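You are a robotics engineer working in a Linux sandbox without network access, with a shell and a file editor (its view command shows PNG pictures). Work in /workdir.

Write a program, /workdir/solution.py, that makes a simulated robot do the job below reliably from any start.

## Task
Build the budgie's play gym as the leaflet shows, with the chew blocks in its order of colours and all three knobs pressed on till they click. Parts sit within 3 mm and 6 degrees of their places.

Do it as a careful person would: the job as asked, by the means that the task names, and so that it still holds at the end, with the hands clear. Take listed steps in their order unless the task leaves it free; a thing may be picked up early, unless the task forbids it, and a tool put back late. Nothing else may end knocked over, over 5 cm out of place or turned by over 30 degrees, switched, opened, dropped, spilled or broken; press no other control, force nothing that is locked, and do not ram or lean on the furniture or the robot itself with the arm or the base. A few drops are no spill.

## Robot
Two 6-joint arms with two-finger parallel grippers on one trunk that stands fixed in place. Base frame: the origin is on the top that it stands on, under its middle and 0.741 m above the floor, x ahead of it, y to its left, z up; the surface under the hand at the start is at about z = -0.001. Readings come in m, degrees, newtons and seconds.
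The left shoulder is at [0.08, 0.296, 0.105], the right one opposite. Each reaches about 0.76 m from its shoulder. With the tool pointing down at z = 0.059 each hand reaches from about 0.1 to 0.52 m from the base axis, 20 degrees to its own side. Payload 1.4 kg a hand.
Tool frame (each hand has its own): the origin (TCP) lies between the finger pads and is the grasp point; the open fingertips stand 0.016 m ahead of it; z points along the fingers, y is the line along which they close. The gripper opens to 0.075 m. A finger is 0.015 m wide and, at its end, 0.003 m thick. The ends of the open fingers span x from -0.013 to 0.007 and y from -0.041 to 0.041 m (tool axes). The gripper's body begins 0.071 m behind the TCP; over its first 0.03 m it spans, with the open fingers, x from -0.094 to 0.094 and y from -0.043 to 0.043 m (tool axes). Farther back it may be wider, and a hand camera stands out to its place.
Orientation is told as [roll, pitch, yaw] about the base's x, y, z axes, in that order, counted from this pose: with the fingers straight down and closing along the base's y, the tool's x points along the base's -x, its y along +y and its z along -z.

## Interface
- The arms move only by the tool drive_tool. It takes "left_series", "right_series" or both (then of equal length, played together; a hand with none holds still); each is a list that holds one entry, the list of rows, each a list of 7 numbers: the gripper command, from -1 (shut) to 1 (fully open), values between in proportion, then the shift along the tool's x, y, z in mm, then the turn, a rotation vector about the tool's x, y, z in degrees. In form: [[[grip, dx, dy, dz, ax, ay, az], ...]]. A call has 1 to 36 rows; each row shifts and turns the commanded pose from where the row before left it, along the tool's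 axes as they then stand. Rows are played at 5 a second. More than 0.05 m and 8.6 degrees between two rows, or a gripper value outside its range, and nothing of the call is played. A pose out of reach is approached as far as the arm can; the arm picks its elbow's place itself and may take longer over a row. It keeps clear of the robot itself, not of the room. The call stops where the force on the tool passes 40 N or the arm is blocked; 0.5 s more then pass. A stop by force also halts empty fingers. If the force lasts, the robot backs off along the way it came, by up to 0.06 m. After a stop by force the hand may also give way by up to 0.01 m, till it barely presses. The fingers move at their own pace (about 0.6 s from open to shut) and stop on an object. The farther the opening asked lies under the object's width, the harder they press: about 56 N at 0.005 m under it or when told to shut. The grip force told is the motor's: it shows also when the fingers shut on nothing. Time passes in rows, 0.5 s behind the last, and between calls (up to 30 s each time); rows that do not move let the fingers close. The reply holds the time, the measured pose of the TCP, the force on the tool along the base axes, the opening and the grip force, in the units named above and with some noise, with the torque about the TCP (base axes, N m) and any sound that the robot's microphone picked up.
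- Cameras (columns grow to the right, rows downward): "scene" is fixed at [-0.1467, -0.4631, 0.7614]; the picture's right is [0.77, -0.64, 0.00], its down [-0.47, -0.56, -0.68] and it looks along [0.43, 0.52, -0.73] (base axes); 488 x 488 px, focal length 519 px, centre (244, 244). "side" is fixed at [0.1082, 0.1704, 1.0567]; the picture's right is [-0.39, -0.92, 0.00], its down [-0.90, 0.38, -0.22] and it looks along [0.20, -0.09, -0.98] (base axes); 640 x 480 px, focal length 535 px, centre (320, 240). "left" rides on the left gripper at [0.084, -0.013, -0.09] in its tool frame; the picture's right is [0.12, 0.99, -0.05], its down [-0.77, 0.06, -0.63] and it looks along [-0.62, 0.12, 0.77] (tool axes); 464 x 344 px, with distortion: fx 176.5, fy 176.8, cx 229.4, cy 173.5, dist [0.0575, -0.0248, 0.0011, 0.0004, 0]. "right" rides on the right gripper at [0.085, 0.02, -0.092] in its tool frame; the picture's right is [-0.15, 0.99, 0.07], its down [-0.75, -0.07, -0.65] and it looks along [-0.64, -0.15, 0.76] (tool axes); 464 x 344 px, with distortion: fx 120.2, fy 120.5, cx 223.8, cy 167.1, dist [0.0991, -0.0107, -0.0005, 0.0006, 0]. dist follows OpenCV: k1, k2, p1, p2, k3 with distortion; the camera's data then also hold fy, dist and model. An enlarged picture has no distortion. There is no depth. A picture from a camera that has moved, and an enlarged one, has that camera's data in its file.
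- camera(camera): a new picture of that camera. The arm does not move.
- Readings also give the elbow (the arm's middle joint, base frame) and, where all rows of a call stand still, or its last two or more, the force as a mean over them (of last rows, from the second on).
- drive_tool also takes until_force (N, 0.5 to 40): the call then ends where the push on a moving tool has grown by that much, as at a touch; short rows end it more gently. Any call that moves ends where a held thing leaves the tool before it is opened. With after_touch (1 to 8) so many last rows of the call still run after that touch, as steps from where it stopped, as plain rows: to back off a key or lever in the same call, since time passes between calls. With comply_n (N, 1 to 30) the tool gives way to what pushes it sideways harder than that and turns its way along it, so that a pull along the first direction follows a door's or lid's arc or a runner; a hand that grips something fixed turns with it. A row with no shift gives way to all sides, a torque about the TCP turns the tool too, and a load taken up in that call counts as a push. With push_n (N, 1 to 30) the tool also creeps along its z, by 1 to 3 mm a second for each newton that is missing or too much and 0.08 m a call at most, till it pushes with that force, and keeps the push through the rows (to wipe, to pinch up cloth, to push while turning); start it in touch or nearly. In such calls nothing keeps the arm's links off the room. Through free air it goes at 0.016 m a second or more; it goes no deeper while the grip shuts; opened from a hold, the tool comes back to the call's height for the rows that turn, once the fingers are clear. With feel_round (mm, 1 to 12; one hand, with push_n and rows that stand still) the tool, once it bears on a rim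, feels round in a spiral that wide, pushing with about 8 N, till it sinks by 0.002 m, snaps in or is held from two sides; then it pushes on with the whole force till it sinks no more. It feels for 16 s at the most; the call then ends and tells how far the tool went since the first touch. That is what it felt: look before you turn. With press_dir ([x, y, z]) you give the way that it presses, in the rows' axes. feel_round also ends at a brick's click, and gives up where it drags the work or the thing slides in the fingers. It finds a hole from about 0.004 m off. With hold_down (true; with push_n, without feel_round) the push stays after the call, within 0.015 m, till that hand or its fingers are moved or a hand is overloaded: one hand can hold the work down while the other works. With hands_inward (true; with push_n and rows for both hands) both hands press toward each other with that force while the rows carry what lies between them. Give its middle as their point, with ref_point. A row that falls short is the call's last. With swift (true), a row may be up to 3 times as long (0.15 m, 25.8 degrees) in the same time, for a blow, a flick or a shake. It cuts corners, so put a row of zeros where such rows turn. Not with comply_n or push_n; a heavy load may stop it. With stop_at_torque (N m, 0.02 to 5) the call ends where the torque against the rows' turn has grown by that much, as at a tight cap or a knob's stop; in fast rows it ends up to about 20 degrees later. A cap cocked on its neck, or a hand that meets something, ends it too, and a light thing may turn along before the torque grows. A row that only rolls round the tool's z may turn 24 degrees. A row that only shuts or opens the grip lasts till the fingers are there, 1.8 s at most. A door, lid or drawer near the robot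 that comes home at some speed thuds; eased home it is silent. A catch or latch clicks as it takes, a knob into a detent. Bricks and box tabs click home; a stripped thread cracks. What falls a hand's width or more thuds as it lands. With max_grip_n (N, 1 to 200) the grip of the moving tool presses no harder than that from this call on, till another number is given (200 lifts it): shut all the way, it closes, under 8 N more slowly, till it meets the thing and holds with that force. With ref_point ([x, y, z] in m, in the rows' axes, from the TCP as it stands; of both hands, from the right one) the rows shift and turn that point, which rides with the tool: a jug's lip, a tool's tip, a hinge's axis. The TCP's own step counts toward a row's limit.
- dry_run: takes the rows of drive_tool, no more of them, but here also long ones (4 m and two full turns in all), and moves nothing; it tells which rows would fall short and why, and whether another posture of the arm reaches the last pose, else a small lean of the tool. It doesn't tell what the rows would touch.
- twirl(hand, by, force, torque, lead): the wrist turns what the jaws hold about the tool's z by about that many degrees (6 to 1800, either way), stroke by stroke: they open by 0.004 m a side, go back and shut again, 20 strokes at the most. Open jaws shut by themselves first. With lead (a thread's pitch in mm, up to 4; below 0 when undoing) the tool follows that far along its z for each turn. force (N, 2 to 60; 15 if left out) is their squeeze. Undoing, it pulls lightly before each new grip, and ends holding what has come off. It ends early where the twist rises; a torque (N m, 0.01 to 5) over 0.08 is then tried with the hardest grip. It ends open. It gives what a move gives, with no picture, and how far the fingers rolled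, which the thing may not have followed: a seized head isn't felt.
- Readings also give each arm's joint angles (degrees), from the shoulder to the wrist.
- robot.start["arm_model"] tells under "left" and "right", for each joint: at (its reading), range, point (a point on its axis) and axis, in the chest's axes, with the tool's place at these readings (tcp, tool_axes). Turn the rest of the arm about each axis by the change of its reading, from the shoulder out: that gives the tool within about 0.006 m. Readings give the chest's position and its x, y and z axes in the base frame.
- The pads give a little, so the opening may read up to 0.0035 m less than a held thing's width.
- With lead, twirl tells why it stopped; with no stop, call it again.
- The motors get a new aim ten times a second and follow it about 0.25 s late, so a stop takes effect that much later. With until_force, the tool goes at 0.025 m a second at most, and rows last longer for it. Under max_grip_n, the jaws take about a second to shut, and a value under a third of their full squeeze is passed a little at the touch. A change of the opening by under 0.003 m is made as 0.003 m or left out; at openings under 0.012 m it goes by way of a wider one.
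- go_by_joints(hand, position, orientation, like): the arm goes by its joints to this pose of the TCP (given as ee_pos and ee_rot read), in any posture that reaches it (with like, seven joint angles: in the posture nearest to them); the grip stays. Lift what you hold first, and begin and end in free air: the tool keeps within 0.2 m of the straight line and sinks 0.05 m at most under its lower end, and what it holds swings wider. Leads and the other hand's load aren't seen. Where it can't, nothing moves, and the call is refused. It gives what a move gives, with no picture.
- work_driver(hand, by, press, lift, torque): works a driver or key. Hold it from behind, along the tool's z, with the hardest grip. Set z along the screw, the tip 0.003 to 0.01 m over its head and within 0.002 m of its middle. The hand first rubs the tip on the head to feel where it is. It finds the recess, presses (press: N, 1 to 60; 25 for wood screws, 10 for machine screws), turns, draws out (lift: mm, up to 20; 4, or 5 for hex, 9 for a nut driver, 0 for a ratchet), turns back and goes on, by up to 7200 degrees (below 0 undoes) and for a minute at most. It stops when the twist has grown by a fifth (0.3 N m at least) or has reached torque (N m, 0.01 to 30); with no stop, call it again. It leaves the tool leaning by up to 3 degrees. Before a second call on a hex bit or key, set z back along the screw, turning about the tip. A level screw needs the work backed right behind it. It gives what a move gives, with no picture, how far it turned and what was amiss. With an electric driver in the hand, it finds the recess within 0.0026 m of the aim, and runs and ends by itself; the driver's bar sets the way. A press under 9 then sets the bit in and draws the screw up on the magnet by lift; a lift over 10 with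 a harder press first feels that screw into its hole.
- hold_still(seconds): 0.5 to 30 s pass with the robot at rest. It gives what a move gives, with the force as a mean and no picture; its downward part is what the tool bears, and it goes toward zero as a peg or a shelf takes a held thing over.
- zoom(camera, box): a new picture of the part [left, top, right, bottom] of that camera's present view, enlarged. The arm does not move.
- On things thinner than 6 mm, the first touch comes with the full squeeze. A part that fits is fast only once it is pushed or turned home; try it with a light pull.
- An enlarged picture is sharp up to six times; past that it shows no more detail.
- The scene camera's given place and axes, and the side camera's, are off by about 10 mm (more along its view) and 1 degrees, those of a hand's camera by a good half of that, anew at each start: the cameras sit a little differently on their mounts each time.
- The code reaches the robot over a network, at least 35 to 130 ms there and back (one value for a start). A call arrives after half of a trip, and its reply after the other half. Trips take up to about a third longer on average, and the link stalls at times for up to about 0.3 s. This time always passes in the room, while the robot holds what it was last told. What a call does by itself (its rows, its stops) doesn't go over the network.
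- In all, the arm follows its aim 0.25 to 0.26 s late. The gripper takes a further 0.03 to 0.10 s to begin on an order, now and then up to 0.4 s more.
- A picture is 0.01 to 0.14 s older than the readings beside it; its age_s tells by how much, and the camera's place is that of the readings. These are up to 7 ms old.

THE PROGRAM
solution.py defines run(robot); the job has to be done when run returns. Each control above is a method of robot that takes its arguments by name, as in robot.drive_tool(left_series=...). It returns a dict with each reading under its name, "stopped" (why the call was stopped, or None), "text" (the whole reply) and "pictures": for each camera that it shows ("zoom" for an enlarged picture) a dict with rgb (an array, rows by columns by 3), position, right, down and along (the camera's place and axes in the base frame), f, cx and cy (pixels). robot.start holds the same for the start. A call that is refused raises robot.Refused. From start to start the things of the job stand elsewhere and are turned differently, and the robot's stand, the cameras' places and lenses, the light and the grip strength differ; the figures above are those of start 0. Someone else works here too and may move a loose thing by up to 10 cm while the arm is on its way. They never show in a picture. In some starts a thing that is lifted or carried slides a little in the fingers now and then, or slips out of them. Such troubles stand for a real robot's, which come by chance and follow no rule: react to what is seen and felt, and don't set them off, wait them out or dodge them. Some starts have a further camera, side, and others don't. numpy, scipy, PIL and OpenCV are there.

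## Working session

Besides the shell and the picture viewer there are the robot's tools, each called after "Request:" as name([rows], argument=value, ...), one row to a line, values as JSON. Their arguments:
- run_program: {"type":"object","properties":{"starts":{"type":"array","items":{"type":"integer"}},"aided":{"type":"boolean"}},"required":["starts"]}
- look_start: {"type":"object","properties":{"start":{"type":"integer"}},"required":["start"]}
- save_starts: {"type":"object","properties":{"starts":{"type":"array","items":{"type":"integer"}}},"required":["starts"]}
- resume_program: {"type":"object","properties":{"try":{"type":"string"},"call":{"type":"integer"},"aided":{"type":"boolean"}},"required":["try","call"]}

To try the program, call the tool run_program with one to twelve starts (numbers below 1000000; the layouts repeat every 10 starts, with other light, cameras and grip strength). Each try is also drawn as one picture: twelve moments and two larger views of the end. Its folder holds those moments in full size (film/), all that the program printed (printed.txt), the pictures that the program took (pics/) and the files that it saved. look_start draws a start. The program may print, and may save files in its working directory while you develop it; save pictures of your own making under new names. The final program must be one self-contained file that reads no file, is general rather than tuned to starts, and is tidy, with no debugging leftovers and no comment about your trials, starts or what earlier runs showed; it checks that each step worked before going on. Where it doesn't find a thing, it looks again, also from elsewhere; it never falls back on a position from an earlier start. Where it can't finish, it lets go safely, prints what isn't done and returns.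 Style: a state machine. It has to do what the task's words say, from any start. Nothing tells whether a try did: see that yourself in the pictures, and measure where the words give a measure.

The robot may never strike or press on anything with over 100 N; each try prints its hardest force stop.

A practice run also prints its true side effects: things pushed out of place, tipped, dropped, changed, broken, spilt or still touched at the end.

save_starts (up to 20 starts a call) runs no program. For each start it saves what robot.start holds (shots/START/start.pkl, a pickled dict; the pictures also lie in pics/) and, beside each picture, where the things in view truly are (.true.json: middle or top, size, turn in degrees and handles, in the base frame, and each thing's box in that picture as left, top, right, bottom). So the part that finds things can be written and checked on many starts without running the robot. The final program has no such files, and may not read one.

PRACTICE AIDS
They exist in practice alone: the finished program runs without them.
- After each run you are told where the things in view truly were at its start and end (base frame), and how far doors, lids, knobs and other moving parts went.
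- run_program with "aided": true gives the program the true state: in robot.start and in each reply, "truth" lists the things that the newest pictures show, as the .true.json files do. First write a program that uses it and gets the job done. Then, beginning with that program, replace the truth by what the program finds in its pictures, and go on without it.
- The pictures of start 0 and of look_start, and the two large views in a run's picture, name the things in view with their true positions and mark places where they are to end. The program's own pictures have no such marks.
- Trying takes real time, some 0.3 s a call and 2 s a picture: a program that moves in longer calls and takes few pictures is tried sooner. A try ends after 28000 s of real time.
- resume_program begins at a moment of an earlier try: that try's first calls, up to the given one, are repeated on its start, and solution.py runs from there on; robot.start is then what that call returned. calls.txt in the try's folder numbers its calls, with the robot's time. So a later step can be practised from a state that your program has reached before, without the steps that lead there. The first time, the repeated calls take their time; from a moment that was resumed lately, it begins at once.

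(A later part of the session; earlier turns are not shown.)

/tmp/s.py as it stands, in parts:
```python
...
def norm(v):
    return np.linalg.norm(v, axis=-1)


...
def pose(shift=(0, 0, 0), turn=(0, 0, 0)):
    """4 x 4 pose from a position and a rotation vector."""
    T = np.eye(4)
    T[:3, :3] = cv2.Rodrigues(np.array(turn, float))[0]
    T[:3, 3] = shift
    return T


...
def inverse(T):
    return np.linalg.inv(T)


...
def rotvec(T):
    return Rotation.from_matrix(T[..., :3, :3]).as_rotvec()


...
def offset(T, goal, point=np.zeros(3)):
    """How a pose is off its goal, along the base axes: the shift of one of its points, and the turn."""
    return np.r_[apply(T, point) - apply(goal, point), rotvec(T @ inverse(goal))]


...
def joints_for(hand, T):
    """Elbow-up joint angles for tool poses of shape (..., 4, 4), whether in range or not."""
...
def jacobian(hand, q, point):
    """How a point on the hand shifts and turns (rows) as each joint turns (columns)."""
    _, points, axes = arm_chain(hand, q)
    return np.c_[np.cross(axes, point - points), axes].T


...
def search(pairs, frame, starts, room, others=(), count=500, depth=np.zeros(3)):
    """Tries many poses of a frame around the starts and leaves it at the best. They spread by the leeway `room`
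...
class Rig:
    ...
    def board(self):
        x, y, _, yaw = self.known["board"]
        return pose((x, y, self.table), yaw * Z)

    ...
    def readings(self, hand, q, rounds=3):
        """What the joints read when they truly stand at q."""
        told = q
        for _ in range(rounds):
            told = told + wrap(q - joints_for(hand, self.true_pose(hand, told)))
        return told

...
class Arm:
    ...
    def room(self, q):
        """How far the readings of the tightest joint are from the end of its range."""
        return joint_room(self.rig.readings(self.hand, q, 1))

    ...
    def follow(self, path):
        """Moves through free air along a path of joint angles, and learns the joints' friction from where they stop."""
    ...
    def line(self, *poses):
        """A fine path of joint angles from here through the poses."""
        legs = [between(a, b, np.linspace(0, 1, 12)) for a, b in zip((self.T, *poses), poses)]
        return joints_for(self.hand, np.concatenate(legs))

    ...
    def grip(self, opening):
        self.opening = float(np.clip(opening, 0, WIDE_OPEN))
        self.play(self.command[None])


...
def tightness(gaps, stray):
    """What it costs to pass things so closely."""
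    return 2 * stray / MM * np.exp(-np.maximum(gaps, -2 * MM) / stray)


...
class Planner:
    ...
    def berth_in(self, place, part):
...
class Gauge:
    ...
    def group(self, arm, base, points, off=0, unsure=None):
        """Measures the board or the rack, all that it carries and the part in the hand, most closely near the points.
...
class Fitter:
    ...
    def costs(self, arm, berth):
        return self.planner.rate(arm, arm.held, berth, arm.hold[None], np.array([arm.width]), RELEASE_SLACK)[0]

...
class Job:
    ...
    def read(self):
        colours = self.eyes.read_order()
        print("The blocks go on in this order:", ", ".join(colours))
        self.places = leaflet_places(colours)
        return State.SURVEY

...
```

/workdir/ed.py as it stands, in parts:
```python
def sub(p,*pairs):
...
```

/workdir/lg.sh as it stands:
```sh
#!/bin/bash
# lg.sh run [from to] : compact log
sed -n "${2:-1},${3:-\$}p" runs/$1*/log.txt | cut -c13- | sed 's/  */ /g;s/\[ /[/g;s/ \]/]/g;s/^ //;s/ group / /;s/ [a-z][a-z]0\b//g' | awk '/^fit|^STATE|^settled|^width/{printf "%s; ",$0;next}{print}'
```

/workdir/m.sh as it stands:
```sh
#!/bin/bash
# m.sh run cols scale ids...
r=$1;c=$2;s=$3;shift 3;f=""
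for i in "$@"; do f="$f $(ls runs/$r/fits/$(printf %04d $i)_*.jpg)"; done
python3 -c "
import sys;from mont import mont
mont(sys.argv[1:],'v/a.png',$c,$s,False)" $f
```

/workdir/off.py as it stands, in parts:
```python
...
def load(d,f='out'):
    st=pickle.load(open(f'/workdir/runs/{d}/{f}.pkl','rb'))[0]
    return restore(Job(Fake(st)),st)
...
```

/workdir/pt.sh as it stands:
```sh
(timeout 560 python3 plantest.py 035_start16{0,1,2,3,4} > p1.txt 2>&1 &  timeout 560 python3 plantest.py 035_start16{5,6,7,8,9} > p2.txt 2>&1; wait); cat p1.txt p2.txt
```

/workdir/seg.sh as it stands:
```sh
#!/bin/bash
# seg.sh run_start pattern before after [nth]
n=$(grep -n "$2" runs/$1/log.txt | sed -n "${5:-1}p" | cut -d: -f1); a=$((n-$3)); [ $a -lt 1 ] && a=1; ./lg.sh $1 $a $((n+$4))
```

```bash
cd /workdir && sed -n 20,84p src/f_parts.py; cat > sw1.py <<'E'
exec(open('plantest.py').read().split("if __name__")[0])
import re
def log(*a): pass
for n in sys.argv[1:]:
    L=open('runs/%s/log.txt'%n).read()
    ck=re.search(r'STATE CHOOSE (ck\d+)\n.*PLACE swing (left|right)',L).group(1)
    job=load(n,ck);w=job.world;P=job.planner;F=job.fitter;pl=job.place;part=[p for p in w.parts if p.name=='swing'][0];txt=''
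    t=time.time()
    for hop in range(3):
        plan=P.plan(part,P.berth_in(pl,part),0);arm=plan.arm;tool=part.T@inverse(plan.hold)
        txt+='%s %.1f t%.0f e%.0f'%(arm.hand[0],plan.cost,np.arccos(-.99999*tool[2,2])/DEG,joints_for(arm.hand,tool)[2]/DEG)
        if plan.stopover is None: break
        part.T=plan.stopover;txt+=' VIA '
    arm.width=plan.grip.width;arm.held,arm.hold=part,plan.hold
    b=P.berth_in(pl,part);c=F.costs(arm,b);k=c.argmin();q=joints_for(arm.hand,b.ways[k]@inverse(plan.hold))
    H=b.ways[k,4]@pose(HOOK_SEAT*w.scale*MM*Z);J=(H[:3,:3].T@jacobian(arm.hand,q[4],H[:3,3])[:3])
    print(n,txt,'>%.1f'%c[k],'ang',[round(rotvec(inverse(w.board.T)@b.ways[k,i])[0]/DEG) for i in (-1,0)],'elbow',np.rint(w.rig.readings(arm.hand,q)[:,2]/DEG).astype(int),'room%.0f'%(arm.room(q).min()/DEG),'toolz',inverse(plan.hold)[:3,2].round(2).tolist(),'J3',(J[:,3]*100).round(0),'%.0fs'%(time.time()-t),flush=True)
E
python3 sw1.py 042_start{188,190,191,192,193,194,195,196,197,198,199}
```

```text
    grips = []
    for lean, cant in itertools.product(np.multiply(leans, DEG), np.multiply(cants, DEG)):
        spare = depth * scale - 6 * abs(np.sin(lean)) - width / 2 * abs(np.sin(cant))
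        overlap = np.clip(spare / max(np.cos(lean), 0.5), 3, 15)
        T = frame_from(np.multiply(point, scale * MM), across, down) @ spin(X, cant) @ spin(Y, -lean)
        awkward = cost + 0.8 * (lean - 10 * DEG) ** 2 + 8 * cant ** 2
        grips.append(Grip(T @ pose((-MM, 0, (overlap - 16) * MM)), width * scale * MM, awkward))
    return grips


class Kind:
    """What things of one kind share. Of the ways that it may rest on a level top, the first is the usual one;
    `patch` is the size in square millimetres that its colour shows in a picture, around the point `anchor`,
    `mark` is the piece of it that is looked for first, and `touches` are the grips that set it true once it is fitted."""

    def __init__(self, scale, pieces, patch, symmetries=(UPRIGHT,), rests=(UPRIGHT,), grips=(), touches=(), anchor=None, mark=None):
        self.shape, self.mark, self.patch = Shape(pieces, scale), Shape(mark or pieces, scale), patch * MM ** 2
        self.symmetries, self.grips, self.touches = np.array(symmetries), sum(grips, []), sum(touches, [])
        self.anchor = self.shape.middle if anchor is None else np.multiply(anchor, scale * MM)
        self.rests = [shifted(T, -np.r_[apply(T, self.anchor)[:2], apply(T, self.shape.points)[:, 2].min()]) for T in rests]


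def kit(s):
    """The kinds of things by name, at the scale s."""
    lying, over, all_round, ways = spin(X, np.pi / 2), spin(X, np.pi), turns(Z, 24), (1, -1)
    every_lean, high_leans = LEANS + STEEP_LEANS, (-60, -30, -15, 0, 10, 20, 30, 40, 50, 60, 75, 90)
    slanting = (-75, -60, -45, -30, 30, 45, 53, 62, 75)

    def knob(radius, height):
        grips = [pinches(s, (0, 0, 0.5 * height), Y, -Z, 2 * radius, 0.5 * height - 3, every_lean),
                 pinches(s, (0, 0, 0.4 * height), Y, Z, 2 * radius, 7, (-45, -30, 40, 50, 60), cost=1)]
        return Kind(s, knob_pieces(radius, height), 3.6 * radius ** 2, all_round, (UPRIGHT, lying, over), grips)

    return {
        "board": Kind(s, board_pieces(), 36000, anchor=(0, 0, 24)),
        "rack": Kind(s, rack_pieces(), 15000, anchor=(0, -2, 18), mark=rack_pieces()[:1]),
        "leaflet": Kind(1, leaflet_pieces(), 5500, anchor=apply(PAGE, (120.7, 45, 0)), mark=plan_pieces()),
        "ball": Kind(1, ball_pieces(), 3200, all_round, anchor=(0, 0, 35)),
        "ladder side": Kind(s, side_pieces(), 4500, rests=(lying, inverse(lying), UPRIGHT), anchor=(10, 0, 32), grips=[
            *(pinches(s, (33, 0, 66), way * Y, -Z, 9.8, 10, every_lean) for way in ways),
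            *(pinches(s, (35.9, 0, 76), way * X, -Z, 35.8, 12, every_lean, cost=0.3) for way in ways)]),
        "rung": Kind(s, rung_pieces(), 900, products(all_round, turns(Y, 2)), (lying,), [
            pinches(s, (0, 0, -z), X, -Y, 14, 5.5, cost=z / 40) for z in (2, 7, 12)]),
        "chew post": Kind(s, post_pieces(116.5, 34), 1300, all_round, (lying,), [
            *(pinches(s, (0, 0, z), Y, -Z, 10, 14, high_leans, cost=z / 100) for z in (65, 85, 103)),
            pinches(s, (0, 0, 70), Y, -Z, 10, 8, (-75, -60, 60, 75), cost=1.5)]),
        "swing post": Kind(s, post_pieces(192, 170), 3000, all_round, (lying,), [
            *(pinches(s, (0, 0, z), Y, -Z, 18, 14, high_leans, cost=z / 100) for z in (100, 120, 140, 158)),
            pinches(s, (0, 0, 110), Y, -Z, 18, 8, (-75, -60, 60, 75, 90), cost=2)]),
        "cup": Kind(s, cup_pieces(), 1100, all_round, (UPRIGHT, lying, over), [
            pinches(s, (0, 0, 27), Y, -Z, 44, 11, every_lean), pinches(s, (0, 0, 10), Y, Z, 44, 11, every_lean, cost=1)]),
        "block": Kind(s, pierced_pieces(0, 30, 18), 1000, products(turns(Z, 4), turns(X, 2)), (UPRIGHT, lying), [
            pinches(s, (0, 0, 3), Y, -Z, 30, 9, every_lean)], [pinches(s, (0, 0, 0), Y, -Z, 30, 9, slanting)]),
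        "purple knob": knob(10, 20.5),
        "red knob": knob(12, 24),
        "beam": Kind(s, beam_pieces(), 2300, products(turns(Z, 2), turns(X, 2)), (UPRIGHT, lying), [
            pinches(s, (x, 0, 0), Y, -Z, 12, 5, cants=(-18, -9, 0, 9, 18), cost=abs(x) / 15) for x in (0, 25)]),
        "swing": Kind(s, swing_pieces(), 1100, rests=(spin(X, -86.5 * DEG), spin(X, 87.4 * DEG)), anchor=(0, 0, 0), grips=[
            pinches(s, (x, 0, 0), way * Z, face * Y, 14, 5.5, (-20, 0, 15, 30), (-22, 0, 22), abs(x) / 60)
            for way in ways for face in ways for x in (-20, 0, 20)], touches=[
            pinches(s, (0, 0, HOOK_SEAT), way * Y, -Z, 15, 12, cants=(-30, -15, 0, 15, 30)) for way in ways])}


class Thing(Body):
    """A thing of the job. Its pose is None while it is not found; `base` is the board or rack that carries it,
042_start188 r 13.7 t30 e126 >11.9 ang [-66, -50] elbow [62 56 49 40 37 37 40 46 50 50] room17 toolz [-0.5, 0.87, 0.0] J3 [19. 11. -8.] 2s
042_start190 r 15.9 t3 e121 VIA l 10.7 t30 e67 >9.3 ang [-66, -40] elbow [133 126 118 111 110 110 111 114 117 117] room41 toolz [-0.5, 0.87, 0.0] J3 [ 18.   9. -10.] 2s
042_start191 r 10.9 t16 e64 >10.1 ang [-66, -50] elbow [136 129 122 115 113 112 113 116 120 123] room29 toolz [0.26, 0.97, 0.0] J3 [ -1.   8. -26.] 2s
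042_start192 r 12.4 t30 e119 >10.2 ang [-66, -50] elbow [80 78 76 75 75 76 79 81 81 77] room32 toolz [-0.5, 0.87, -0.0] J3 [19.  6.  3.] 2s
042_start193 r 10.5 t30 e138 >9.1 ang [-66, -40] elbow [76 67 58 46 44 44 47 52 56 56] room24 toolz [-0.5, 0.87, -0.0] J3 [18.  7. -6.] 2s
042_start194 r 15.7 t15 e128 VIA l 10.7 t15 e121 >9.7 ang [-76, -50] elbow [135 125 114 102  99  99 100 104 108 111] room21 toolz [-0.26, 0.97, -0.0] J3 [  6.   9. -25.] 3s
042_start195 r 16.7 t15 e114 VIA l 11.1 t30 e84 >9.9 ang [-76, -50] elbow [138 131 124 117 116 116 118 121 123 123] room36 toolz [-0.5, 0.87, -0.0] J3 [ 19.  11. -13.] 4s
042_start196 r 10.9 t30 e80 >9.0 ang [-66, -40] elbow [147 138 129 120 118 117 118 121 125 127] room28 toolz [-0.5, 0.87, -0.0] J3 [ 13.  11. -19.] 1s
042_start197 r 15.7 t15 e128 VIA l 11.3 t4 e99 >10.3 ang [-76, -50] elbow [134 124 112 101  98  97  99 102 107 109] room17 toolz [0.0, 1.0, -0.0] J3 [ -4.   9. -25.] 4s
042_start198 r 13.6 t31 e125 >12.0 ang [-66, -50] elbow [62 56 49 40 36 36 40 45 50 50] room16 toolz [-0.5, 0.87, -0.0] J3 [19. 11. -8.] 2s
042_start199 r 16.2 t3 e95 VIA l 10.4 t30 e143 >9.1 ang [-66, -40] elbow [118 108  97  84  80  77  78  82  88  94] room36 toolz [-0.5, 0.87, 0.0] J3 [  8.  11. -23.] 4s
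```

```bash
cd /workdir && grep -n "PLACE red" runs/042_start199/log.txt; sed -n 690,1095p runs/042_start199/log.txt | grep -v " fit \|agree" | cut -c13- | sed 's/  */ /g;s/\[ /[/g;s/ \]/]/g;s/^ //' | awk '/^miss|^STATE/{printf "%s; ",$0;next}{print}' | cut -c1-200 | head -120
```

```text
698: 704  858.0 PLACE red knob right 2.7 
906: 922 1028.0 PLACE red knob right 4.7 
pushed [1.67 2.04 -0.36 0.02 -0.02 -0.02]
seen [1.08 0.46 -0.03 0.13 -0.04 0.01] T[0. 1. -1.] 0
sits 0.81 [1.22 0.61 0.12 0.19 -0.09 0.38] T[0. 0. -1.] 0
STATE CHOOSE ck704; PLACE red knob right 2.7 
STATE PICK ; moved [-1.19 2.03 0.47 0.12 -0.01 -0.]
moved [0.46 -0.19 0.68 0.13 -0.02 0.01]
settled [-0.88 0.06 0.07 0.15 -0.14 0.15]
width 23.1 of 24.5
hold True [1.21 -0.07 -0.35 0.01 -0.04 0.01]
STATE FIT ; hold True [0.05 0.01 -0.02 0. 0.32 -0.01]
seen [0.69 1.15 30.45 0.07 1.07 -0.1] 
seen [0.21 1.62 15.6 0.43 -0.62 0.24] 
miss 2.85; seen [-0.58 0.53 13.97 0.43 -1.16 0.21] 
miss 1.08; seen [-0.62 -0.83 14.65 0.24 -0.36 0.18] 
miss 0.70; entered [2.63 -0.18 -8.37 -0.65 1.7 0.13]
seen [2.47 0.16 1.87 -0.65 1.53 -0.05] 
seen [-0.55 -0.92 13.86 0.17 -0.41 -0.39] 
miss 0.68; seen [-1.13 0.16 14.64 0.5 -0.94 -0.14] 
miss 0.71; seen [-1. 0.2 14.68 0.56 -1.07 -0.15] 
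miss 0.77; entered [1.69 0.74 -7.42 -0.52 0.79 -0.14]
seen [2.42 0.22 2.51 -0.42 0.58 -0.21] 
seen [1.15 0.76 14.01 0.39 -0.67 0.13] 
miss 1.39; seen [0.54 0.49 14.54 0.42 -0.75 0.04] 
miss 1.03; seen [1.39 -0.34 14.93 0.21 -0.82 -0.4] 
miss 1.23; seen [0.96 -0.6 14.45 0.17 -0.66 -0.38] 
miss 0.65; entered [3.53 0.62 -8.34 -0.68 1.39 -0.11]
seen [3.37 0.32 2.11 -0.5 1.16 -0.11] 
seen [-2.67 -1.4 15.19 0.36 -0.83 -0.12] 
miss 0.83; seen [-2.86 0.21 15.09 0.62 -0.77 0.11] 
miss 0.80; seen [-2.55 -0.68 15.11 0.3 -1.02 -0.09] 
miss 0.34; entered [0.61 0.86 -8.73 -0.69 1.02 -0.]
seen [2.32 0.2 1.55 -0.47 0.96 -0.07] 
seen [-0.38 0.94 15.86 0.14 -0.7 -0.09] 
miss 1.21; seen [-0.27 2.5 13.79 0.3 -0.79 -0.2] 
miss 1.60; seen [0.02 0.31 14.13 -0.25 -1.09 -0.66] 
miss 1.33; seen [-0.23 1.14 13.95 0. -1.03 -0.46] 
miss 0.81; entered [2.09 2.87 -7.46 -0.76 0.85 -0.24]
seen [2.91 0.31 1.63 -0.62 1.06 -0.24] 
seen [-1.9 -0.2 15.14 0.25 -0.83 0.05] 
miss 1.95; seen [-0.42 -1.98 15.1 0.35 -0.64 0.2] 
miss 0.98; seen [-0.21 -1.76 15.34 0.6 -1.19 0.18] 
miss 1.29; seen [-0.5 -1.94 15.12 0.93 -0.97 0.35] 
miss 0.91; entered [2.93 -0.2 -8.26 0.02 1.18 0.35]
seen [2.49 0.32 1.84 0.01 1. 0.32] 
SETBACK the red knob would not go in
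STATE RECOVER ; STATE SURVEY ; STATE FIT ; hold True [0.08 0.02 -0.11 0. -0.04 -0.]
seen [1.71 0.34 30.54 0.21 0.43 0.03] 
seen [-0.27 2.28 14.62 0.39 -0.8 0.55] 
miss 2.97; seen [0.22 -1.47 13.57 0.05 -0.89 -0.32] 
miss 1.58; seen [-0.46 0.13 13.53 0.45 -0.71 0.03] 
miss 0.69; entered [2.11 2.22 -8.77 -0.32 1.26 0.41]
seen [2.96 0.33 1.65 -0.09 1.24 0.31] 
seen [-0.54 0.36 15.33 0.53 -0.68 0.17] 
miss 1.33; seen [0.6 -0.09 15.31 0.62 -1.2 -0.31] 
miss 2.09; seen [-0.06 0.15 13.66 0.72 -1.16 -0.15] 
miss 1.05; seen [-0.6 -0.05 13.44 0.35 -0.3 0.04] 
miss 0.44; entered [1.9 1.31 -7.86 -0.57 1.35 0.36]
seen [2.53 0.29 2.54 -0.55 1.18 0.27] 
seen [0.58 0.23 14.56 0.39 -0.71 0.14] 
miss 0.80; seen [0.92 -0.75 14.36 0.13 -0.85 -0.1] 
miss 0.64; entered [3.5 0.23 -8.68 -0.87 1.18 -0.15]
seen [3.39 0.34 1.63 -0.75 1.02 -0.12] 
seen [-1.23 -1.37 14.26 0.25 -0.75 -0.32] 
miss 1.66; seen [-1.52 0.31 14.18 0.67 -0.98 0.04] 
miss 1.35; seen [-2.02 0.43 12.97 0.45 -0.69 0.26] 
miss 0.79; entered [-0.39 1.53 -8.74 -0.46 1.26 0.41]
seen [1.26 0.26 0.91 -0.47 1.31 0.24] 
pushed 4 [0.48 -0.45 0.18 -0.59 1.45 0.27] [-0.1, 0.2, 3.9] 
pushed 8 [-0.01 -1.27 -0.43 -0.69 1.72 0.27] [2.2, 0.9, 7.9] 
SOUND snap
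pushed 12 [-1.42 -1.58 -2.17 -0.83 2.09 0.37] [1.7, 0.1, 10.5] 
seen [0.86 -0.09 -0.24 -0.54 1.42 0.26] 
sits 0.83 [-0.11 -0.04 -0.12 -0.05 -0.06 0.01] 
STATE CHOOSE ck922; PLACE red knob right 4.7 
STATE PICK ; moved [-1.46 -0.85 0.92 0.01 0.04 0.05]
moved [-0.38 0.14 0.43 0.03 0.08 0.]
settled [1.93 0.27 -0.38 -0.15 0.21 -0.09]
width 23.2 of 24.5
hold True [-1.77 0.01 -0.31 -0. 0.34 -0.]
STATE FIT ; hold True [-0.34 -0.06 0.2 0. 0.19 0.01]
seen [0.53 1.97 27.5 0.05 0.8 0.29] 
seen [-2.08 -0.44 14.88 1.31 -1.43 0.29] 
miss 1.21; seen [0.37 0.73 13.22 1.08 -0.8 0.94] 
miss 2.33; seen [-2.15 -1.16 14.91 1.46 -1.02 0.11] 
miss 0.53; entered [2.46 1.6 -7.01 -1.02 1.54 -0.32]
seen [2.25 0.37 2.46 -0.82 1.43 -0.22] 
seen [-0.23 -0.48 14.71 1.03 -1.15 0.2] 
miss 1.88; seen [-0.73 0.02 14.45 1.21 -1.45 0.26] 
miss 1.75; seen [-0.7 -1.47 14.07 0.92 -1.41 -0.34] 
miss 0.84; entered [3.55 2.51 -7.11 -1.29 0.93 -0.16]
seen [3.09 0.53 2.89 -0.82 0.51 -0.32] 
seen [0.13 -1.4 15.24 0.83 -0.59 0.17] 
miss 0.72; seen [-0.16 -1.88 14.94 0.81 -1.05 0.18] 
miss 0.36; entered [4.92 2.16 -7.83 -1.53 1.73 -0.06]
seen [4.01 0.59 2.74 -1.24 1.42 -0.17] 
seen [-2.94 -0.91 14.84 0.84 -0.72 0.21] 
miss 0.82; seen [-2.48 -0.44 14.82 1.27 -1.37 0.22] 
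miss 1.44; seen [-3.69 -1.32 14.29 0.85 -1.31 0.25] 
miss 0.59; entered [1.72 3.08 -7.09 -1.38 1.02 0.16]
seen [2.29 0.32 2.52 -1.03 1. 0.15] 
seen [-1.94 0.81 14.42 1.1 -0.91 0.11] 
miss 0.82; seen [-2.17 0.62 14.38 1.13 -0.9 0.11] 
miss 0.77; seen [-1.86 0.01 15.17 0.97 -1.38 0.71] 
miss 0.29; entered [7.72 7.76 -1.11 0.05 -0.65 0.6]
rocked [10.23 8.88 -1.08 0.23 -0.89 -0.03]
seen [-0.97 -4.42 14.23 0.77 -1.04 -0.42] 
miss 1.69; seen [-1.14 -1.93 14.13 1.18 -1.06 0.63] 
miss 1.00; seen [-1.51 -2.2 14.26 1.27 -1.22 0.58] 
miss 0.68; entered [2.35 1.32 -8.99 -1.34 1.72 0.73]
seen [3.31 0.47 1.58 -1.65 2. 0.5] 
SETBACK the red knob would not go in
STATE RECOVER ; STATE SURVEY ; STATE FIT ; hold True [0.18 0.05 -0.23 -0.02 -0.17 0.01]
seen [2.04 -0.41 29.99 -0.07 -0.09 -0.21] 
seen [-1.03 -1.76 14.58 0.85 -1.63 0.1] 
miss 1.04; seen [-1.64 -0.69 14.38 1.18 -1.57 -0.1] 
miss 0.53; entered [2.7 1.73 -8.33 -0.81 1.47 -0.36]
seen [1.93 0.55 1.68 -0.95 1.67 -0.34] 
seen [-2.21 -1.32 14.94 0.71 -1.41 0.26] 
miss 0.14; entered [3.7 1.5 -8.91 -1.17 1.84 0.08]
seen [2.25 0.61 1.43 -1.15 1.9 -0.31] 
```

```bash
cd /workdir && python3 - <<'E'
import numpy as np
np.set_printoptions(precision=2,suppress=True,linewidth=170)
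L=[l.split() for l in open('runs/042_start193/follow.txt')]
A=np.array([[float(x) for x in l[1:]] for l in L if l[0]=='right']).reshape(-1,6,6)
k=[i for i in range(len(A)) if A[i,5,2]<70 and A[i,5,0]>50]
for i in k[-36:]:
    a=A[i];print(i,'way',a[0,:3],'moved',a[3,:3],'err',(a[4]-a[2])[:4],'slack',a[4,1:3],'tq',a[1,1:3])
E
```

```text
10 way [ 1.  1. -1.] moved [ 43.9   50.87 -75.33] err [ 0.21 -0.02  0.23 -0.14] slack [ 1.07 -0.97] tq [7.73 5.17]
11 way [ 1. -1.  1.] moved [ 3.8  -0.32 12.28] err [-0.05  0.03 -0.09  0.16] slack [-1.29  0.78] tq [7.48 4.96]
80 way [-1.  1.  1.] moved [ 70.79  49.24 -80.49] err [-0.31  0.92 -0.42  0.58] slack [1.6  0.81] tq [10.53  5.54]
81 way [ 1. -1. -1.] moved [ 0.14 -0.14 -2.16] err [ 0.01  0.16 -2.03  0.53] slack [-1.84 -1.5 ] tq [10.52  5.54]
82 way [ 0. -1.  1.] moved [-0.01 -0.04  2.11] err [-0.26  0.45 -0.12  0.18] slack [-1.84  0.94] tq [10.52  5.55]
83 way [-1.  1. -1.] moved [-4.98  1.98 -5.25] err [-0.14  0.28 -0.51  0.41] slack [ 1.44 -1.31] tq [10.7   5.52]
84 way [ 1.  1. -1.] moved [  0.11   3.88 -11.91] err [-0.19  0.91 -1.94  1.44] slack [ 1.37 -1.13] tq [10.85  5.29]
85 way [ 1. -1.  1.] moved [ 1.1  -0.08  1.04] err [-0.36  1.24 -1.36  0.97] slack [-1.89  0.94] tq [10.87  5.31]
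86 way [ 1. -1.  1.] moved [-0.03 -0.16  0.29] err [-0.27  0.55  0.13  0.62] slack [-1.88  0.94] tq [10.8   5.32]
87 way [ 1. -1.  0.] moved [ 0.03 -0.09  0.31] err [-0.32  0.52 -0.55  0.17] slack [-1.88 -0.  ] tq [10.8   5.33]
88 way [ 1. -1.  1.] moved [ 1.38 -0.22  1.65] err [-0.38  0.94 -1.15  0.12] slack [-1.88  0.95] tq [10.8   5.35]
89 way [ 1. -1.  1.] moved [-0.01 -1.81  3.19] err [-0.23  0.56 -0.53 -0.03] slack [-1.86  1.14] tq [10.67  5.4 ]
90 way [-1.  1. -1.] moved [-2.25  1.68 -4.5 ] err [-0.09  0.62 -1.5   0.26] slack [ 1.18 -0.96] tq [10.77  5.35]
91 way [ 1. -1.  1.] moved [0.95 0.02 0.47] err [-0.25  0.69 -0.53  0.29] slack [-2.04  1.28] tq [10.76  5.32]
92 way [ 1. -1.  1.] moved [-0.01 -0.67  0.59] err [-0.36  0.59 -0.48  0.11] slack [-2.03  1.28] tq [10.69  5.33]
93 way [ 1.  0. -1.] moved [ 0.09 -0.05 -1.59] err [-0.41  1.97 -0.75  0.35] slack [-0.52 -0.77] tq [10.65  5.31]
94 way [1. 1. 1.] moved [1.78 0.14 4.25] err [-0.22  0.04  0.98 -0.52] slack [0.99 1.29] tq [10.71  5.37]
95 way [ 1.  1. -1.] moved [-0.02  1.43 -3.8 ] err [-0.32  0.81 -1.41  0.91] slack [ 1.01 -0.59] tq [10.82  5.28]
96 way [-1.  1.  1.] moved [-2.27  0.87  0.  ] err [-0.03  0.6   0.54 -0.5 ] slack [1.02 1.1 ] tq [10.94  5.32]
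97 way [-1.  1. -1.] moved [-0.98  1.64 -6.32] err [ 0.07  0.61 -0.81  0.47] slack [ 1.03 -0.4 ] tq [10.99  5.18]
98 way [ 1. -1.  1.] moved [ 0.34  0.24 -2.46] err [-0.2   1.22 -4.06  2.22] slack [-2.06  1.1 ] tq [10.94  5.11]
99 way [ 1. -1.  1.] moved [ 0.1  -0.74  1.23] err [-0.22  1.08 -1.08  0.57] slack [-2.07  1.29] tq [10.96  5.22]
100 way [ 1. -1. -1.] moved [ 0.16 -0.28 -0.04] err [-0.36 -0.01  0.09 -0.1 ] slack [-2.06 -0.24] tq [10.91  5.21]
101 way [ 1.  1. -1.] moved [ 0.86  4.59 -6.57] err [-0.36  0.36 -1.09  0.66] slack [ 0.86 -0.22] tq [11.08  5.  ]
102 way [ 1. -1.  1.] moved [ 1.99 -6.54 18.19] err [-0.41  0.64 -1.09  0.79] slack [-2.08  1.31] tq [10.9   5.39]
103 way [ 1. -1.  1.] moved [ 1.64 -4.   12.36] err [-0.27  0.13 -0.5   0.03] slack [-2.24  1.52] tq [10.7   5.59]
104 way [ 1. -1.  1.] moved [ 1.42 -1.83  9.62] err [-0.25 -0.08 -0.4  -0.23] slack [-2.26  1.68] tq [10.59  5.67]
105 way [ 1. -1.  1.] moved [ 3.13 -5.    2.  ] err [-0.15 -0.02  0.8  -0.32] slack [-2.15  1.79] tq [9.95 5.6 ]
```

```bash
cd /workdir && cat ed.py | head -30; cp -r src old/src_042; cat > e2.py <<'E'
from ed import sub
sub('a','''def joint_torques(''','''def within_range(q):
    """The nearest joint angles in range. An arm that is stretched too far is shortened along its line."""
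    return np.clip(q + np.maximum(JOINT_LOW[2] - q[..., 2:3], 0) * [0, -0.5, 1, -0.5, 0, 0], JOINT_LOW, JOINT_HIGH)


def spare_reach(q):
    return (UPPER_ARM + FOREARM) * (1 - np.cos((q[..., 2] + FOREARM_BEND) / 2))


def joint_torques(''')
sub('e','np.clip(commands, JOINT_LOW, JOINT_HIGH)','within_range(commands)')
sub('i','''            cramp = np.interp(room, (0, 2, 4, 8, 20), (12, 5, 2.2, 0.8, 0))
''','''            cramp = np.interp(room, (0, 2, 4, 8, 20), (12, 5, 2.2, 0.8, 0)) + tightness(spare_reach(q).min(0) / 4, berth.stray)
''')
sub('k','''        if norm(offset(part.T, way[1])[:2]) > 2 * MM or part.T[2, 3] > way[1, 2, 3] - 2 * MM:
''','''        sunk = way[1, 2, 3] - part.T[2, 3]
        if sunk < 2 * MM or norm(offset(part.T, way[1])[:2]) > max(2 * MM, 0.6 * sunk):
''')
E
python3 e2.py; grep -n "JOINT_LOW" src/*.py; python3 sw1.py 042_start{188,192,193,198}
```

```text
def sub(p,*pairs):
    import glob
    p=glob.glob('/workdir/src/'+p+'*')[0];s=open(p).read()
    for a,b in zip(pairs[::2],pairs[1::2]):
        if '…' in a:
            x,y=a.split('…');i=s.index(x);j=s.index(y,i+len(x))+len(y);s=s[:i]+b+s[j:]
        else:
            assert a in s,(p,a)
            s=s.replace(a,b)
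    open(p,'w').write(s)
src/a_geom.py:127:JOINT_LOW = np.array([-140, -88, 20, -88, -88, -118]) * DEG
src/a_geom.py:186:    return np.minimum(q - JOINT_LOW, JOINT_HIGH - q).min(-1)
src/a_geom.py:191:    return np.clip(q + np.maximum(JOINT_LOW[2] - q[..., 2:3], 0) * [0, -0.5, 1, -0.5, 0, 0], JOINT_LOW, JOINT_HIGH)
042_start188 r 15.9 t15 e116 VIA l 10.8 t4 e119 >9.4 ang [-66, -40] elbow [140 130 119 108 105 104 104 108 112 116] room31 toolz [0.0, 1.0, 0.0] J3 [ -3.   8. -25.] 4s
042_start192 r 13.0 t30 e119 >10.8 ang [-66, -50] elbow [80 78 76 75 75 76 79 81 81 77] room32 toolz [-0.5, 0.87, -0.0] J3 [19.  6.  3.] 2s
042_start193 r 13.6 t30 e139 >12.5 ang [-66, -50] elbow [75 70 64 58 56 56 58 62 65 66] room36 toolz [-0.5, 0.87, -0.0] J3 [18.  9. -7.] 2s
042_start198 r 15.8 t31 e125 VIA l 10.3 t20 e155 >8.8 ang [-76, -20] elbow [151 137 117  93  90  89  90  94  99 102] room14 toolz [0.34, 0.94, 0.0] J3 [  6.   4. -21.] 4s
```

```bash
cd /workdir && cat > e3.py <<'E'
from ed import sub
sub('i',' + tightness(spare_reach(q).min(0) / 4, berth.stray)','',
 'np.exp((30 - q[1, :, 2] / DEG) / 20)','tightness(spare_reach(q).min(0) / 3, berth.stray)')
E
python3 e3.py; ./pt.sh; ./seg.sh 042_start190 SETBACK 8 32 | cut -c1-330
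```

```text
== 035_start160 [44, 2, 0] [0.3 1.1] [2.8 2.2] block: r 9.5 t12>0.6 t11 VIA r 2.2 t30>1.7 t30 (1s) | beam: l 9.9 t9>1.1 t9 VIA l 2.6 t38>1.3 t38 (1s) | swing: r 15.3 t4>1.2 t4 VIA l 10.5 t30>9.3 t56 ang-66,-40 gap14 (6s)
== 035_start161 [36, 2, 0] [0.3 1.1] [2.9 1.3] swing: r 12.0 t15>10.0 t52 ang-66,-40 gap13 (5s)
== 035_start162 [41, 0, 0] [0.1 1.1] [0.5 1.4] swing: r 12.2 t30>10.4 t48 ang-66,-50 gap14 (3s)
== 035_start163 [41, 0, 0] [0.2 1.1] [1.6 1.5] swing: r 12.8 t30>11.5 t48 ang-66,-50 gap17 (3s)
== 035_start164 [47, 0, 0] [0.2 1.1] [0.7 1.4] side: l 8.6 t38>0.6 t38 VIA l 2.6 t20>1.3 t20 (1s) | beam: l 7.2 t9>4.3 t15 (1s) | rknob: r 9.9 t45>7.1 t45 (1s) | swing: l 15.5 t30>0.8 t30 VIA l 10.8 t4>9.5 t50 ang-76,-40 gap11 (4s)
== 035_start165 [42, 2, 0] [0.2 1.1] [2.7 1.4] side: l 7.4 t11>2.0 t11 (1s) | block: r 8.1 t45>3.6 t45 (1s) | swing: r 16.2 t15>0.9 t15 VIA l 11.2 t30>9.9 t48 ang-66,-50 gap14 (7s)
== 035_start166 [40, 2, 0] [0.3 1.1] [2.9 1.5] side: l 5.3 t10>0.1 t10 VIA r 1.7 t0>0.4 t0 (1s) | side: l 5.4 t10>0.2 t10 VIA r 0.8 t0>0.3 t0 (1s) | block: l inf t33 (0s) | block: r 6.6 t10>1.9 t10 (2s) | swing: r 11.3 t30>9.0 t56 ang-66,-40 gap15 (4s)
== 035_start167 [42, 0, 0] [0.2 1.1] [0.9 1.4] block: l inf t33 (0s) | swing: r 18.5 t16>1.0 t15 VIA l 11.2 t4>10.3 t40 ang-66,-50 gap15 (6s)
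== 035_start168 [42, 0, 0] [0.1 1.1] [0.4 1.7] swing: r 15.1 t15>0.9 t15 VIA l 10.4 t20>8.8 t71 ang-76,-20 gap4 (5s)
== 035_start169 [39, 1, 0] [0.2 1.1] [2.2 1.6] block: r 5.1 t10>0.4 t10 VIA l 1.5 t45>0.3 t45 (1s) | swing: r 15.9 t16>0.9 t15 VIA l 11.0 t30>9.3 t56 ang-66,-40 gap14 (7s)
fit 313 hold sw67; hold True [0.05 0.36 0.2 1.58 -0.31 -0.46]
STATE CHOOSE ck852; PLACE swing left 11.0 
STATE PICK ; fit 314 loose sw54; fit 315 loose sw54; fit 316 loose sw54; SETBACK the swing is not where it was
STATE RECOVER ; MOVED yellow swing [125. -66. 9.] 86 by 1000
STATE SURVEY ; fit 317 identify ma75; STATE CHOOSE ck862; PLACE swing left 11.7 
STATE PICK ; fit 323 loose sw54; fit 324 loose sw55; fit 325 loose sw53; SETBACK the swing is not where it was
STATE RECOVER ; STATE SURVEY ; fit 326 bo90 si72 si73 ru80 ru80 ru75 po90 po82 kn92 kn96 bl52 bl59 bl50 bl81 be89 cu97 kn89 sw12; agree 5 0.75 0.77
fit 327 bo89 si71 si73 ru81 ru80 ru76 po90 po82 kn92 kn95 bl61 bl60 bl50 bl79 be88 cu97 kn89 sw12; sits 0.12 [1.53 2.4 0.14 2.64 -0.05 0.1] T[-232. -167. -137.] 86
fit 328 bo88 si67 si69 ru84 ru81 ru77 po88 po86 kn88 kn96 bl84 bl80 bl78 bl85 be88 cu97 kn88; agree 5 0.72 0.75
fit 329 bo89 si67 si69 ru84 ru81 ru76 po89 po86 kn88 kn95 bl83 bl81 bl79 bl86 be88 cu97 kn88 sw4; sits 0.04 [-3.68 -0.67 -0.05 -0.23 0.03 0.25] T[-236. -171. -137.] 86
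fit 330 bo91 si67 si71 ru81 ru77 ru77 po88 po84 kn90 kn95 bl85 bl82 bl66 bl78 be89 cu97 kn91 sw1; agree 5 0.71 0.76
fit 331 bo91 si68 si71 ru81 ru77 ru77 po88 po83 kn90 kn95 bl86 bl81 bl66 bl79 be89 cu97 kn91 sw3; sits 0.03 [-6.36 -0.77 -0. -0.19 0.15 0.41] T[-238. -172. -137.] 86
fit 332 identify ma75; fit 336 identify ma57; fit 338 identify ma87; STATE CHOOSE ck887; PLACE swing left 12.5 
STATE PICK ; fit 340 loose sw60; 
```

```bash
cd /workdir && rm -f v/a.png; ./m.sh 042_start190 3 0.6 314 323 340; cat src/c_vision.py | sed -n '/^class Fit/,/^def search/p'
```

```text
class Fit:
    """Moves the linked frames till the bodies' outlines lie on the edges in the views."""

    def __init__(self, pairs, links, others=(), stages=(2.0, 1.0, 0.5, 0.2, 0.0)):
        self.pairs, self.links, self.others = pairs, links, others
        self.slots = {link.frame: slice(6 * i, 6 * i + 6) for i, link in enumerate(links)}
        prior = self.priors()[0]
        doubt = np.linalg.inv(prior.T @ prior)
        for stage in stages:
            self.matches = [match for pair in pairs if (match := self.match(*pair, doubt * stage ** 2))]
            for _ in range(3):
                self.step()

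    def priors(self):
        J, errors = np.zeros((6 * len(self.links),) * 2), []
        for link in self.links:
            rows, weight = self.slots[link.frame], inverse(link.leeway)
            J[rows, rows] = weight
            if link.parent in self.slots:
                J[rows, self.slots[link.parent]] = -weight @ adjoint(inverse(link.relative()))
            errors.append(weight @ twist(inverse(link.relative()) @ link.mean))
        return J, np.concatenate(errors)

    def slopes(self, view, body, line):
        """The outline's pixels, and how they move along their normals as each frame moves."""
        to_camera = inverse(view.T) @ body.T
        seen = apply(to_camera, line.points)
        pull = np.c_[line.normals, -(line.normals * seen[:, :2]).sum(1) / seen[:, 2]] * view.f / seen[:, 2:]
        pull = pull @ to_camera[:3, :3]
        own = np.c_[pull, np.cross(line.points, pull)]
        J = np.zeros((len(seen), 6 * len(self.links)))
        if body in self.slots:
            J[:, self.slots[body]] += own
        if view.frame in self.slots:
            J[:, self.slots[view.frame]] -= own @ adjoint(inverse(body.T) @ view.frame.T)
        return view.pixels(seen), J

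    def match(self, view, body, doubt):
        line = outline(view, body, self.others)
        if len(line.points) < 8:
            return None
        J = self.slopes(view, body, line)[1]
        noise = np.hypot(0.85 if body.name == "leaflet" else 0.35, 0.15 * MM * view.f / line.depth)
        reach = np.clip(np.sqrt(np.einsum("ij,jk,ik->i", J, doubt, J)) + 3 * noise, 1.5, 22)
        offsets, clarity = edge_offsets(view, line, body.colour, reach)
        return view, body, line, line.pixels + offsets[:, None] * line.normals, clarity, noise, reach

    def step(self):
        J, errors = self.priors()
        H, g = J.T @ J, J.T @ errors
        self.support = {}
        for view, body, line, found, clarity, noise, reach in self.matches:
            pixels, J = self.slopes(view, body, line)
            errors = ((found - pixels) * line.normals).sum(1)
            weights = clarity / (1 + (errors / (0.5 * reach)) ** 2) ** 2 / noise ** 2 * 0.15
            H, g = H + J.T @ (weights[:, None] * J), g + J.T @ (weights * errors)
            self.support[view, body] = (np.abs(errors) < 0.5 + 2 * noise) & (clarity > 0.2)
        self.covariance = np.linalg.inv(H)
        change = self.covariance @ g
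        for frame, rows in self.slots.items():
            frame.T = frame.T @ pose(change[rows][:3], change[rows][3:])

    def hits(self, *bodies, camera=None):
        """For each point of the bodies' outlines that the views show, or those of one camera, whether it lies on an edge."""
        return np.concatenate([[], *(hit for (view, body), hit in self.support.items() if body in bodies and camera in (None, view.frame))])

    def share(self, *bodies):
        return self.hits(*bodies).sum() / (len(self.hits(*bodies)) + 10)

    def agreement(self, camera, *bodies):
        """The bodies' share, or the share in one camera's views if those show much of them and fit worse."""
        hits = self.hits(*bodies, camera=camera)
        return min(self.share(*bodies), (hits.sum() + 45) / (len(hits) + 60))

    def lacks(self, body):
        """Whether the body should show in the views and does not."""
        return len(self.hits(body)) > 60 and self.hits(body).mean() < 0.38

    def doubt(self, frame, point):
        """The standard deviation of a point of a frame along its worst direction."""
        J, rows = adjoint(pose(-point))[:3], self.slots[frame]
        return np.sqrt(np.linalg.eigvalsh(J @ self.covariance[rows, rows] @ J.T)[-1])


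def search(pairs, frame, starts, room, others=(), count=500, depth=np.zeros(3)):
```

View /workdir/v/a.png

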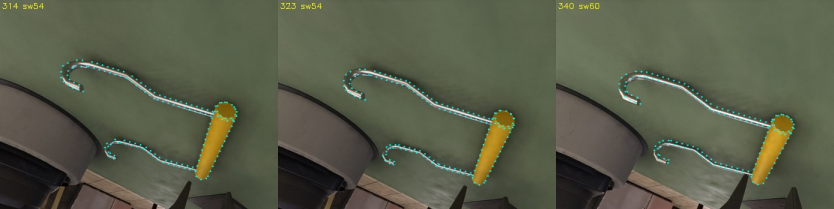

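```bash
cd /workdir && grep -h "loose sw" runs/0{35,37,42}_start*/log.txt | awk '{print $NF}' | sort | uniq -c | tr '\n' ' '; cat > e4.py <<'E'
from ed import sub
sub('j','SIGHTED = {"ladder side": 0.42}  # seen edge-on, it shows less of its outline than other parts',
 'SIGHTED = {"ladder side": 0.42, "swing": 0.46}  # a plate seen edge-on and shiny wire show less of their outlines than other parts')
sub('i','(np.array(angles)[:, 2] / 18) ** 2','(np.array(angles)[:, 2] / 21) ** 2')
E
python3 e4.py; sed -i "s/,'room%.0f'/,'gap',np.rint(1e3*w.gaps(arm,q,0.022,w.obstacles([part]))[0]).astype(int),'room%.0f'/; s/,'toolz'.*'%.0fs'/,'%.0fs'/" sw1.py; (python3 sw1.py 042_start{188,190,191,192,193,194} > p1.txt & python3 sw1.py 042_start{195,196,197,198,199} 035_start168 > p2.txt; wait); echo; cat p1.txt p2.txt | sed 's/  */ /g'
```

```text
      1 sw52       3 sw53       4 sw54       1 sw55       3 sw56       1 sw57       5 sw58       5 sw59       5 sw60      10 sw61      13 sw62       6 sw63       5 sw64       3 sw65      15 sw66      13 sw67       9 sw68      13 sw69       9 sw70       6 sw71       7 sw72       2 sw73       4 sw74      10 sw75       3 sw76       6 sw77       2 sw78       3 sw80       1 sw81       5 sw82       4 sw84       1 sw85       1 sw86 
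042_start188 r 14.3 t15 e116 VIA l 9.1 t15 e79 >8.1 ang [-66, -50] elbow [128 122 114 107 104 103 103 107 112 115] gap [15 22 30 38 40 36 30 22 15 16] room27 4s
042_start190 r 13.6 t3 e121 VIA l 8.7 t15 e85 >7.8 ang [-66, -50] elbow [113 108 104 99 98 98 100 102 105 105] gap [16 24 32 40 40 37 32 23 15 17] room24 3s
042_start191 r 8.8 t16 e64 >8.1 ang [-66, -50] elbow [136 129 122 115 113 112 113 116 120 123] gap [14 21 29 37 40 35 29 21 14 16] room29 1s
042_start192 r 10.4 t30 e119 >8.3 ang [-66, -50] elbow [80 78 76 75 75 76 79 81 81 77] gap [14 21 29 37 40 33 27 21 14 16] room32 2s
042_start193 r 10.3 t30 e139 >9.3 ang [-66, -50] elbow [75 70 64 58 56 56 58 62 65 66] gap [17 25 34 40 40 38 31 25 17 19] room36 2s
042_start194 r 13.6 t15 e128 VIA l 8.9 t15 e72 >7.7 ang [-76, -50] elbow [135 125 114 102 99 99 100 104 108 111] gap [16 28 40 40 36 31 22 28 31 36] room21 3s
042_start195 r 14.6 t15 e114 VIA l 9.0 t15 e80 >8.0 ang [-76, -50] elbow [124 117 111 104 103 103 105 107 109 109] gap [14 26 39 40 38 33 28 27 29 35] room22 4s
042_start196 r 8.9 t16 e79 >7.6 ang [-76, -50] elbow [130 120 111 101 99 98 100 104 107 109] gap [16 29 40 40 39 34 32 30 32 38] room24 1s
042_start197 r 14.0 t21 e105 VIA l 8.9 t30 e78 >8.0 ang [-66, -50] elbow [136 129 123 116 113 112 113 116 121 124] gap [15 23 31 39 40 35 29 23 15 17] room37 4s
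042_start198 r 13.6 t16 e116 VIA l 8.9 t4 e117 >7.9 ang [-66, -50] elbow [128 121 114 107 104 103 103 107 112 115] gap [15 22 30 38 40 35 30 22 15 16] room31 4s
042_start199 r 14.4 t15 e93 VIA l 9.6 t15 e139 >8.1 ang [-66, -50] elbow [101 94 86 76 72 69 70 74 81 87] gap [16 24 32 40 40 38 32 24 16 18] room27 3s
035_start168 r 13.4 t15 e115 VIA l 8.8 t4 e124 >7.8 ang [-66, -50] elbow [128 122 115 107 104 103 104 107 112 115] gap [15 22 30 38 40 34 29 22 15 16] room31 4s
```

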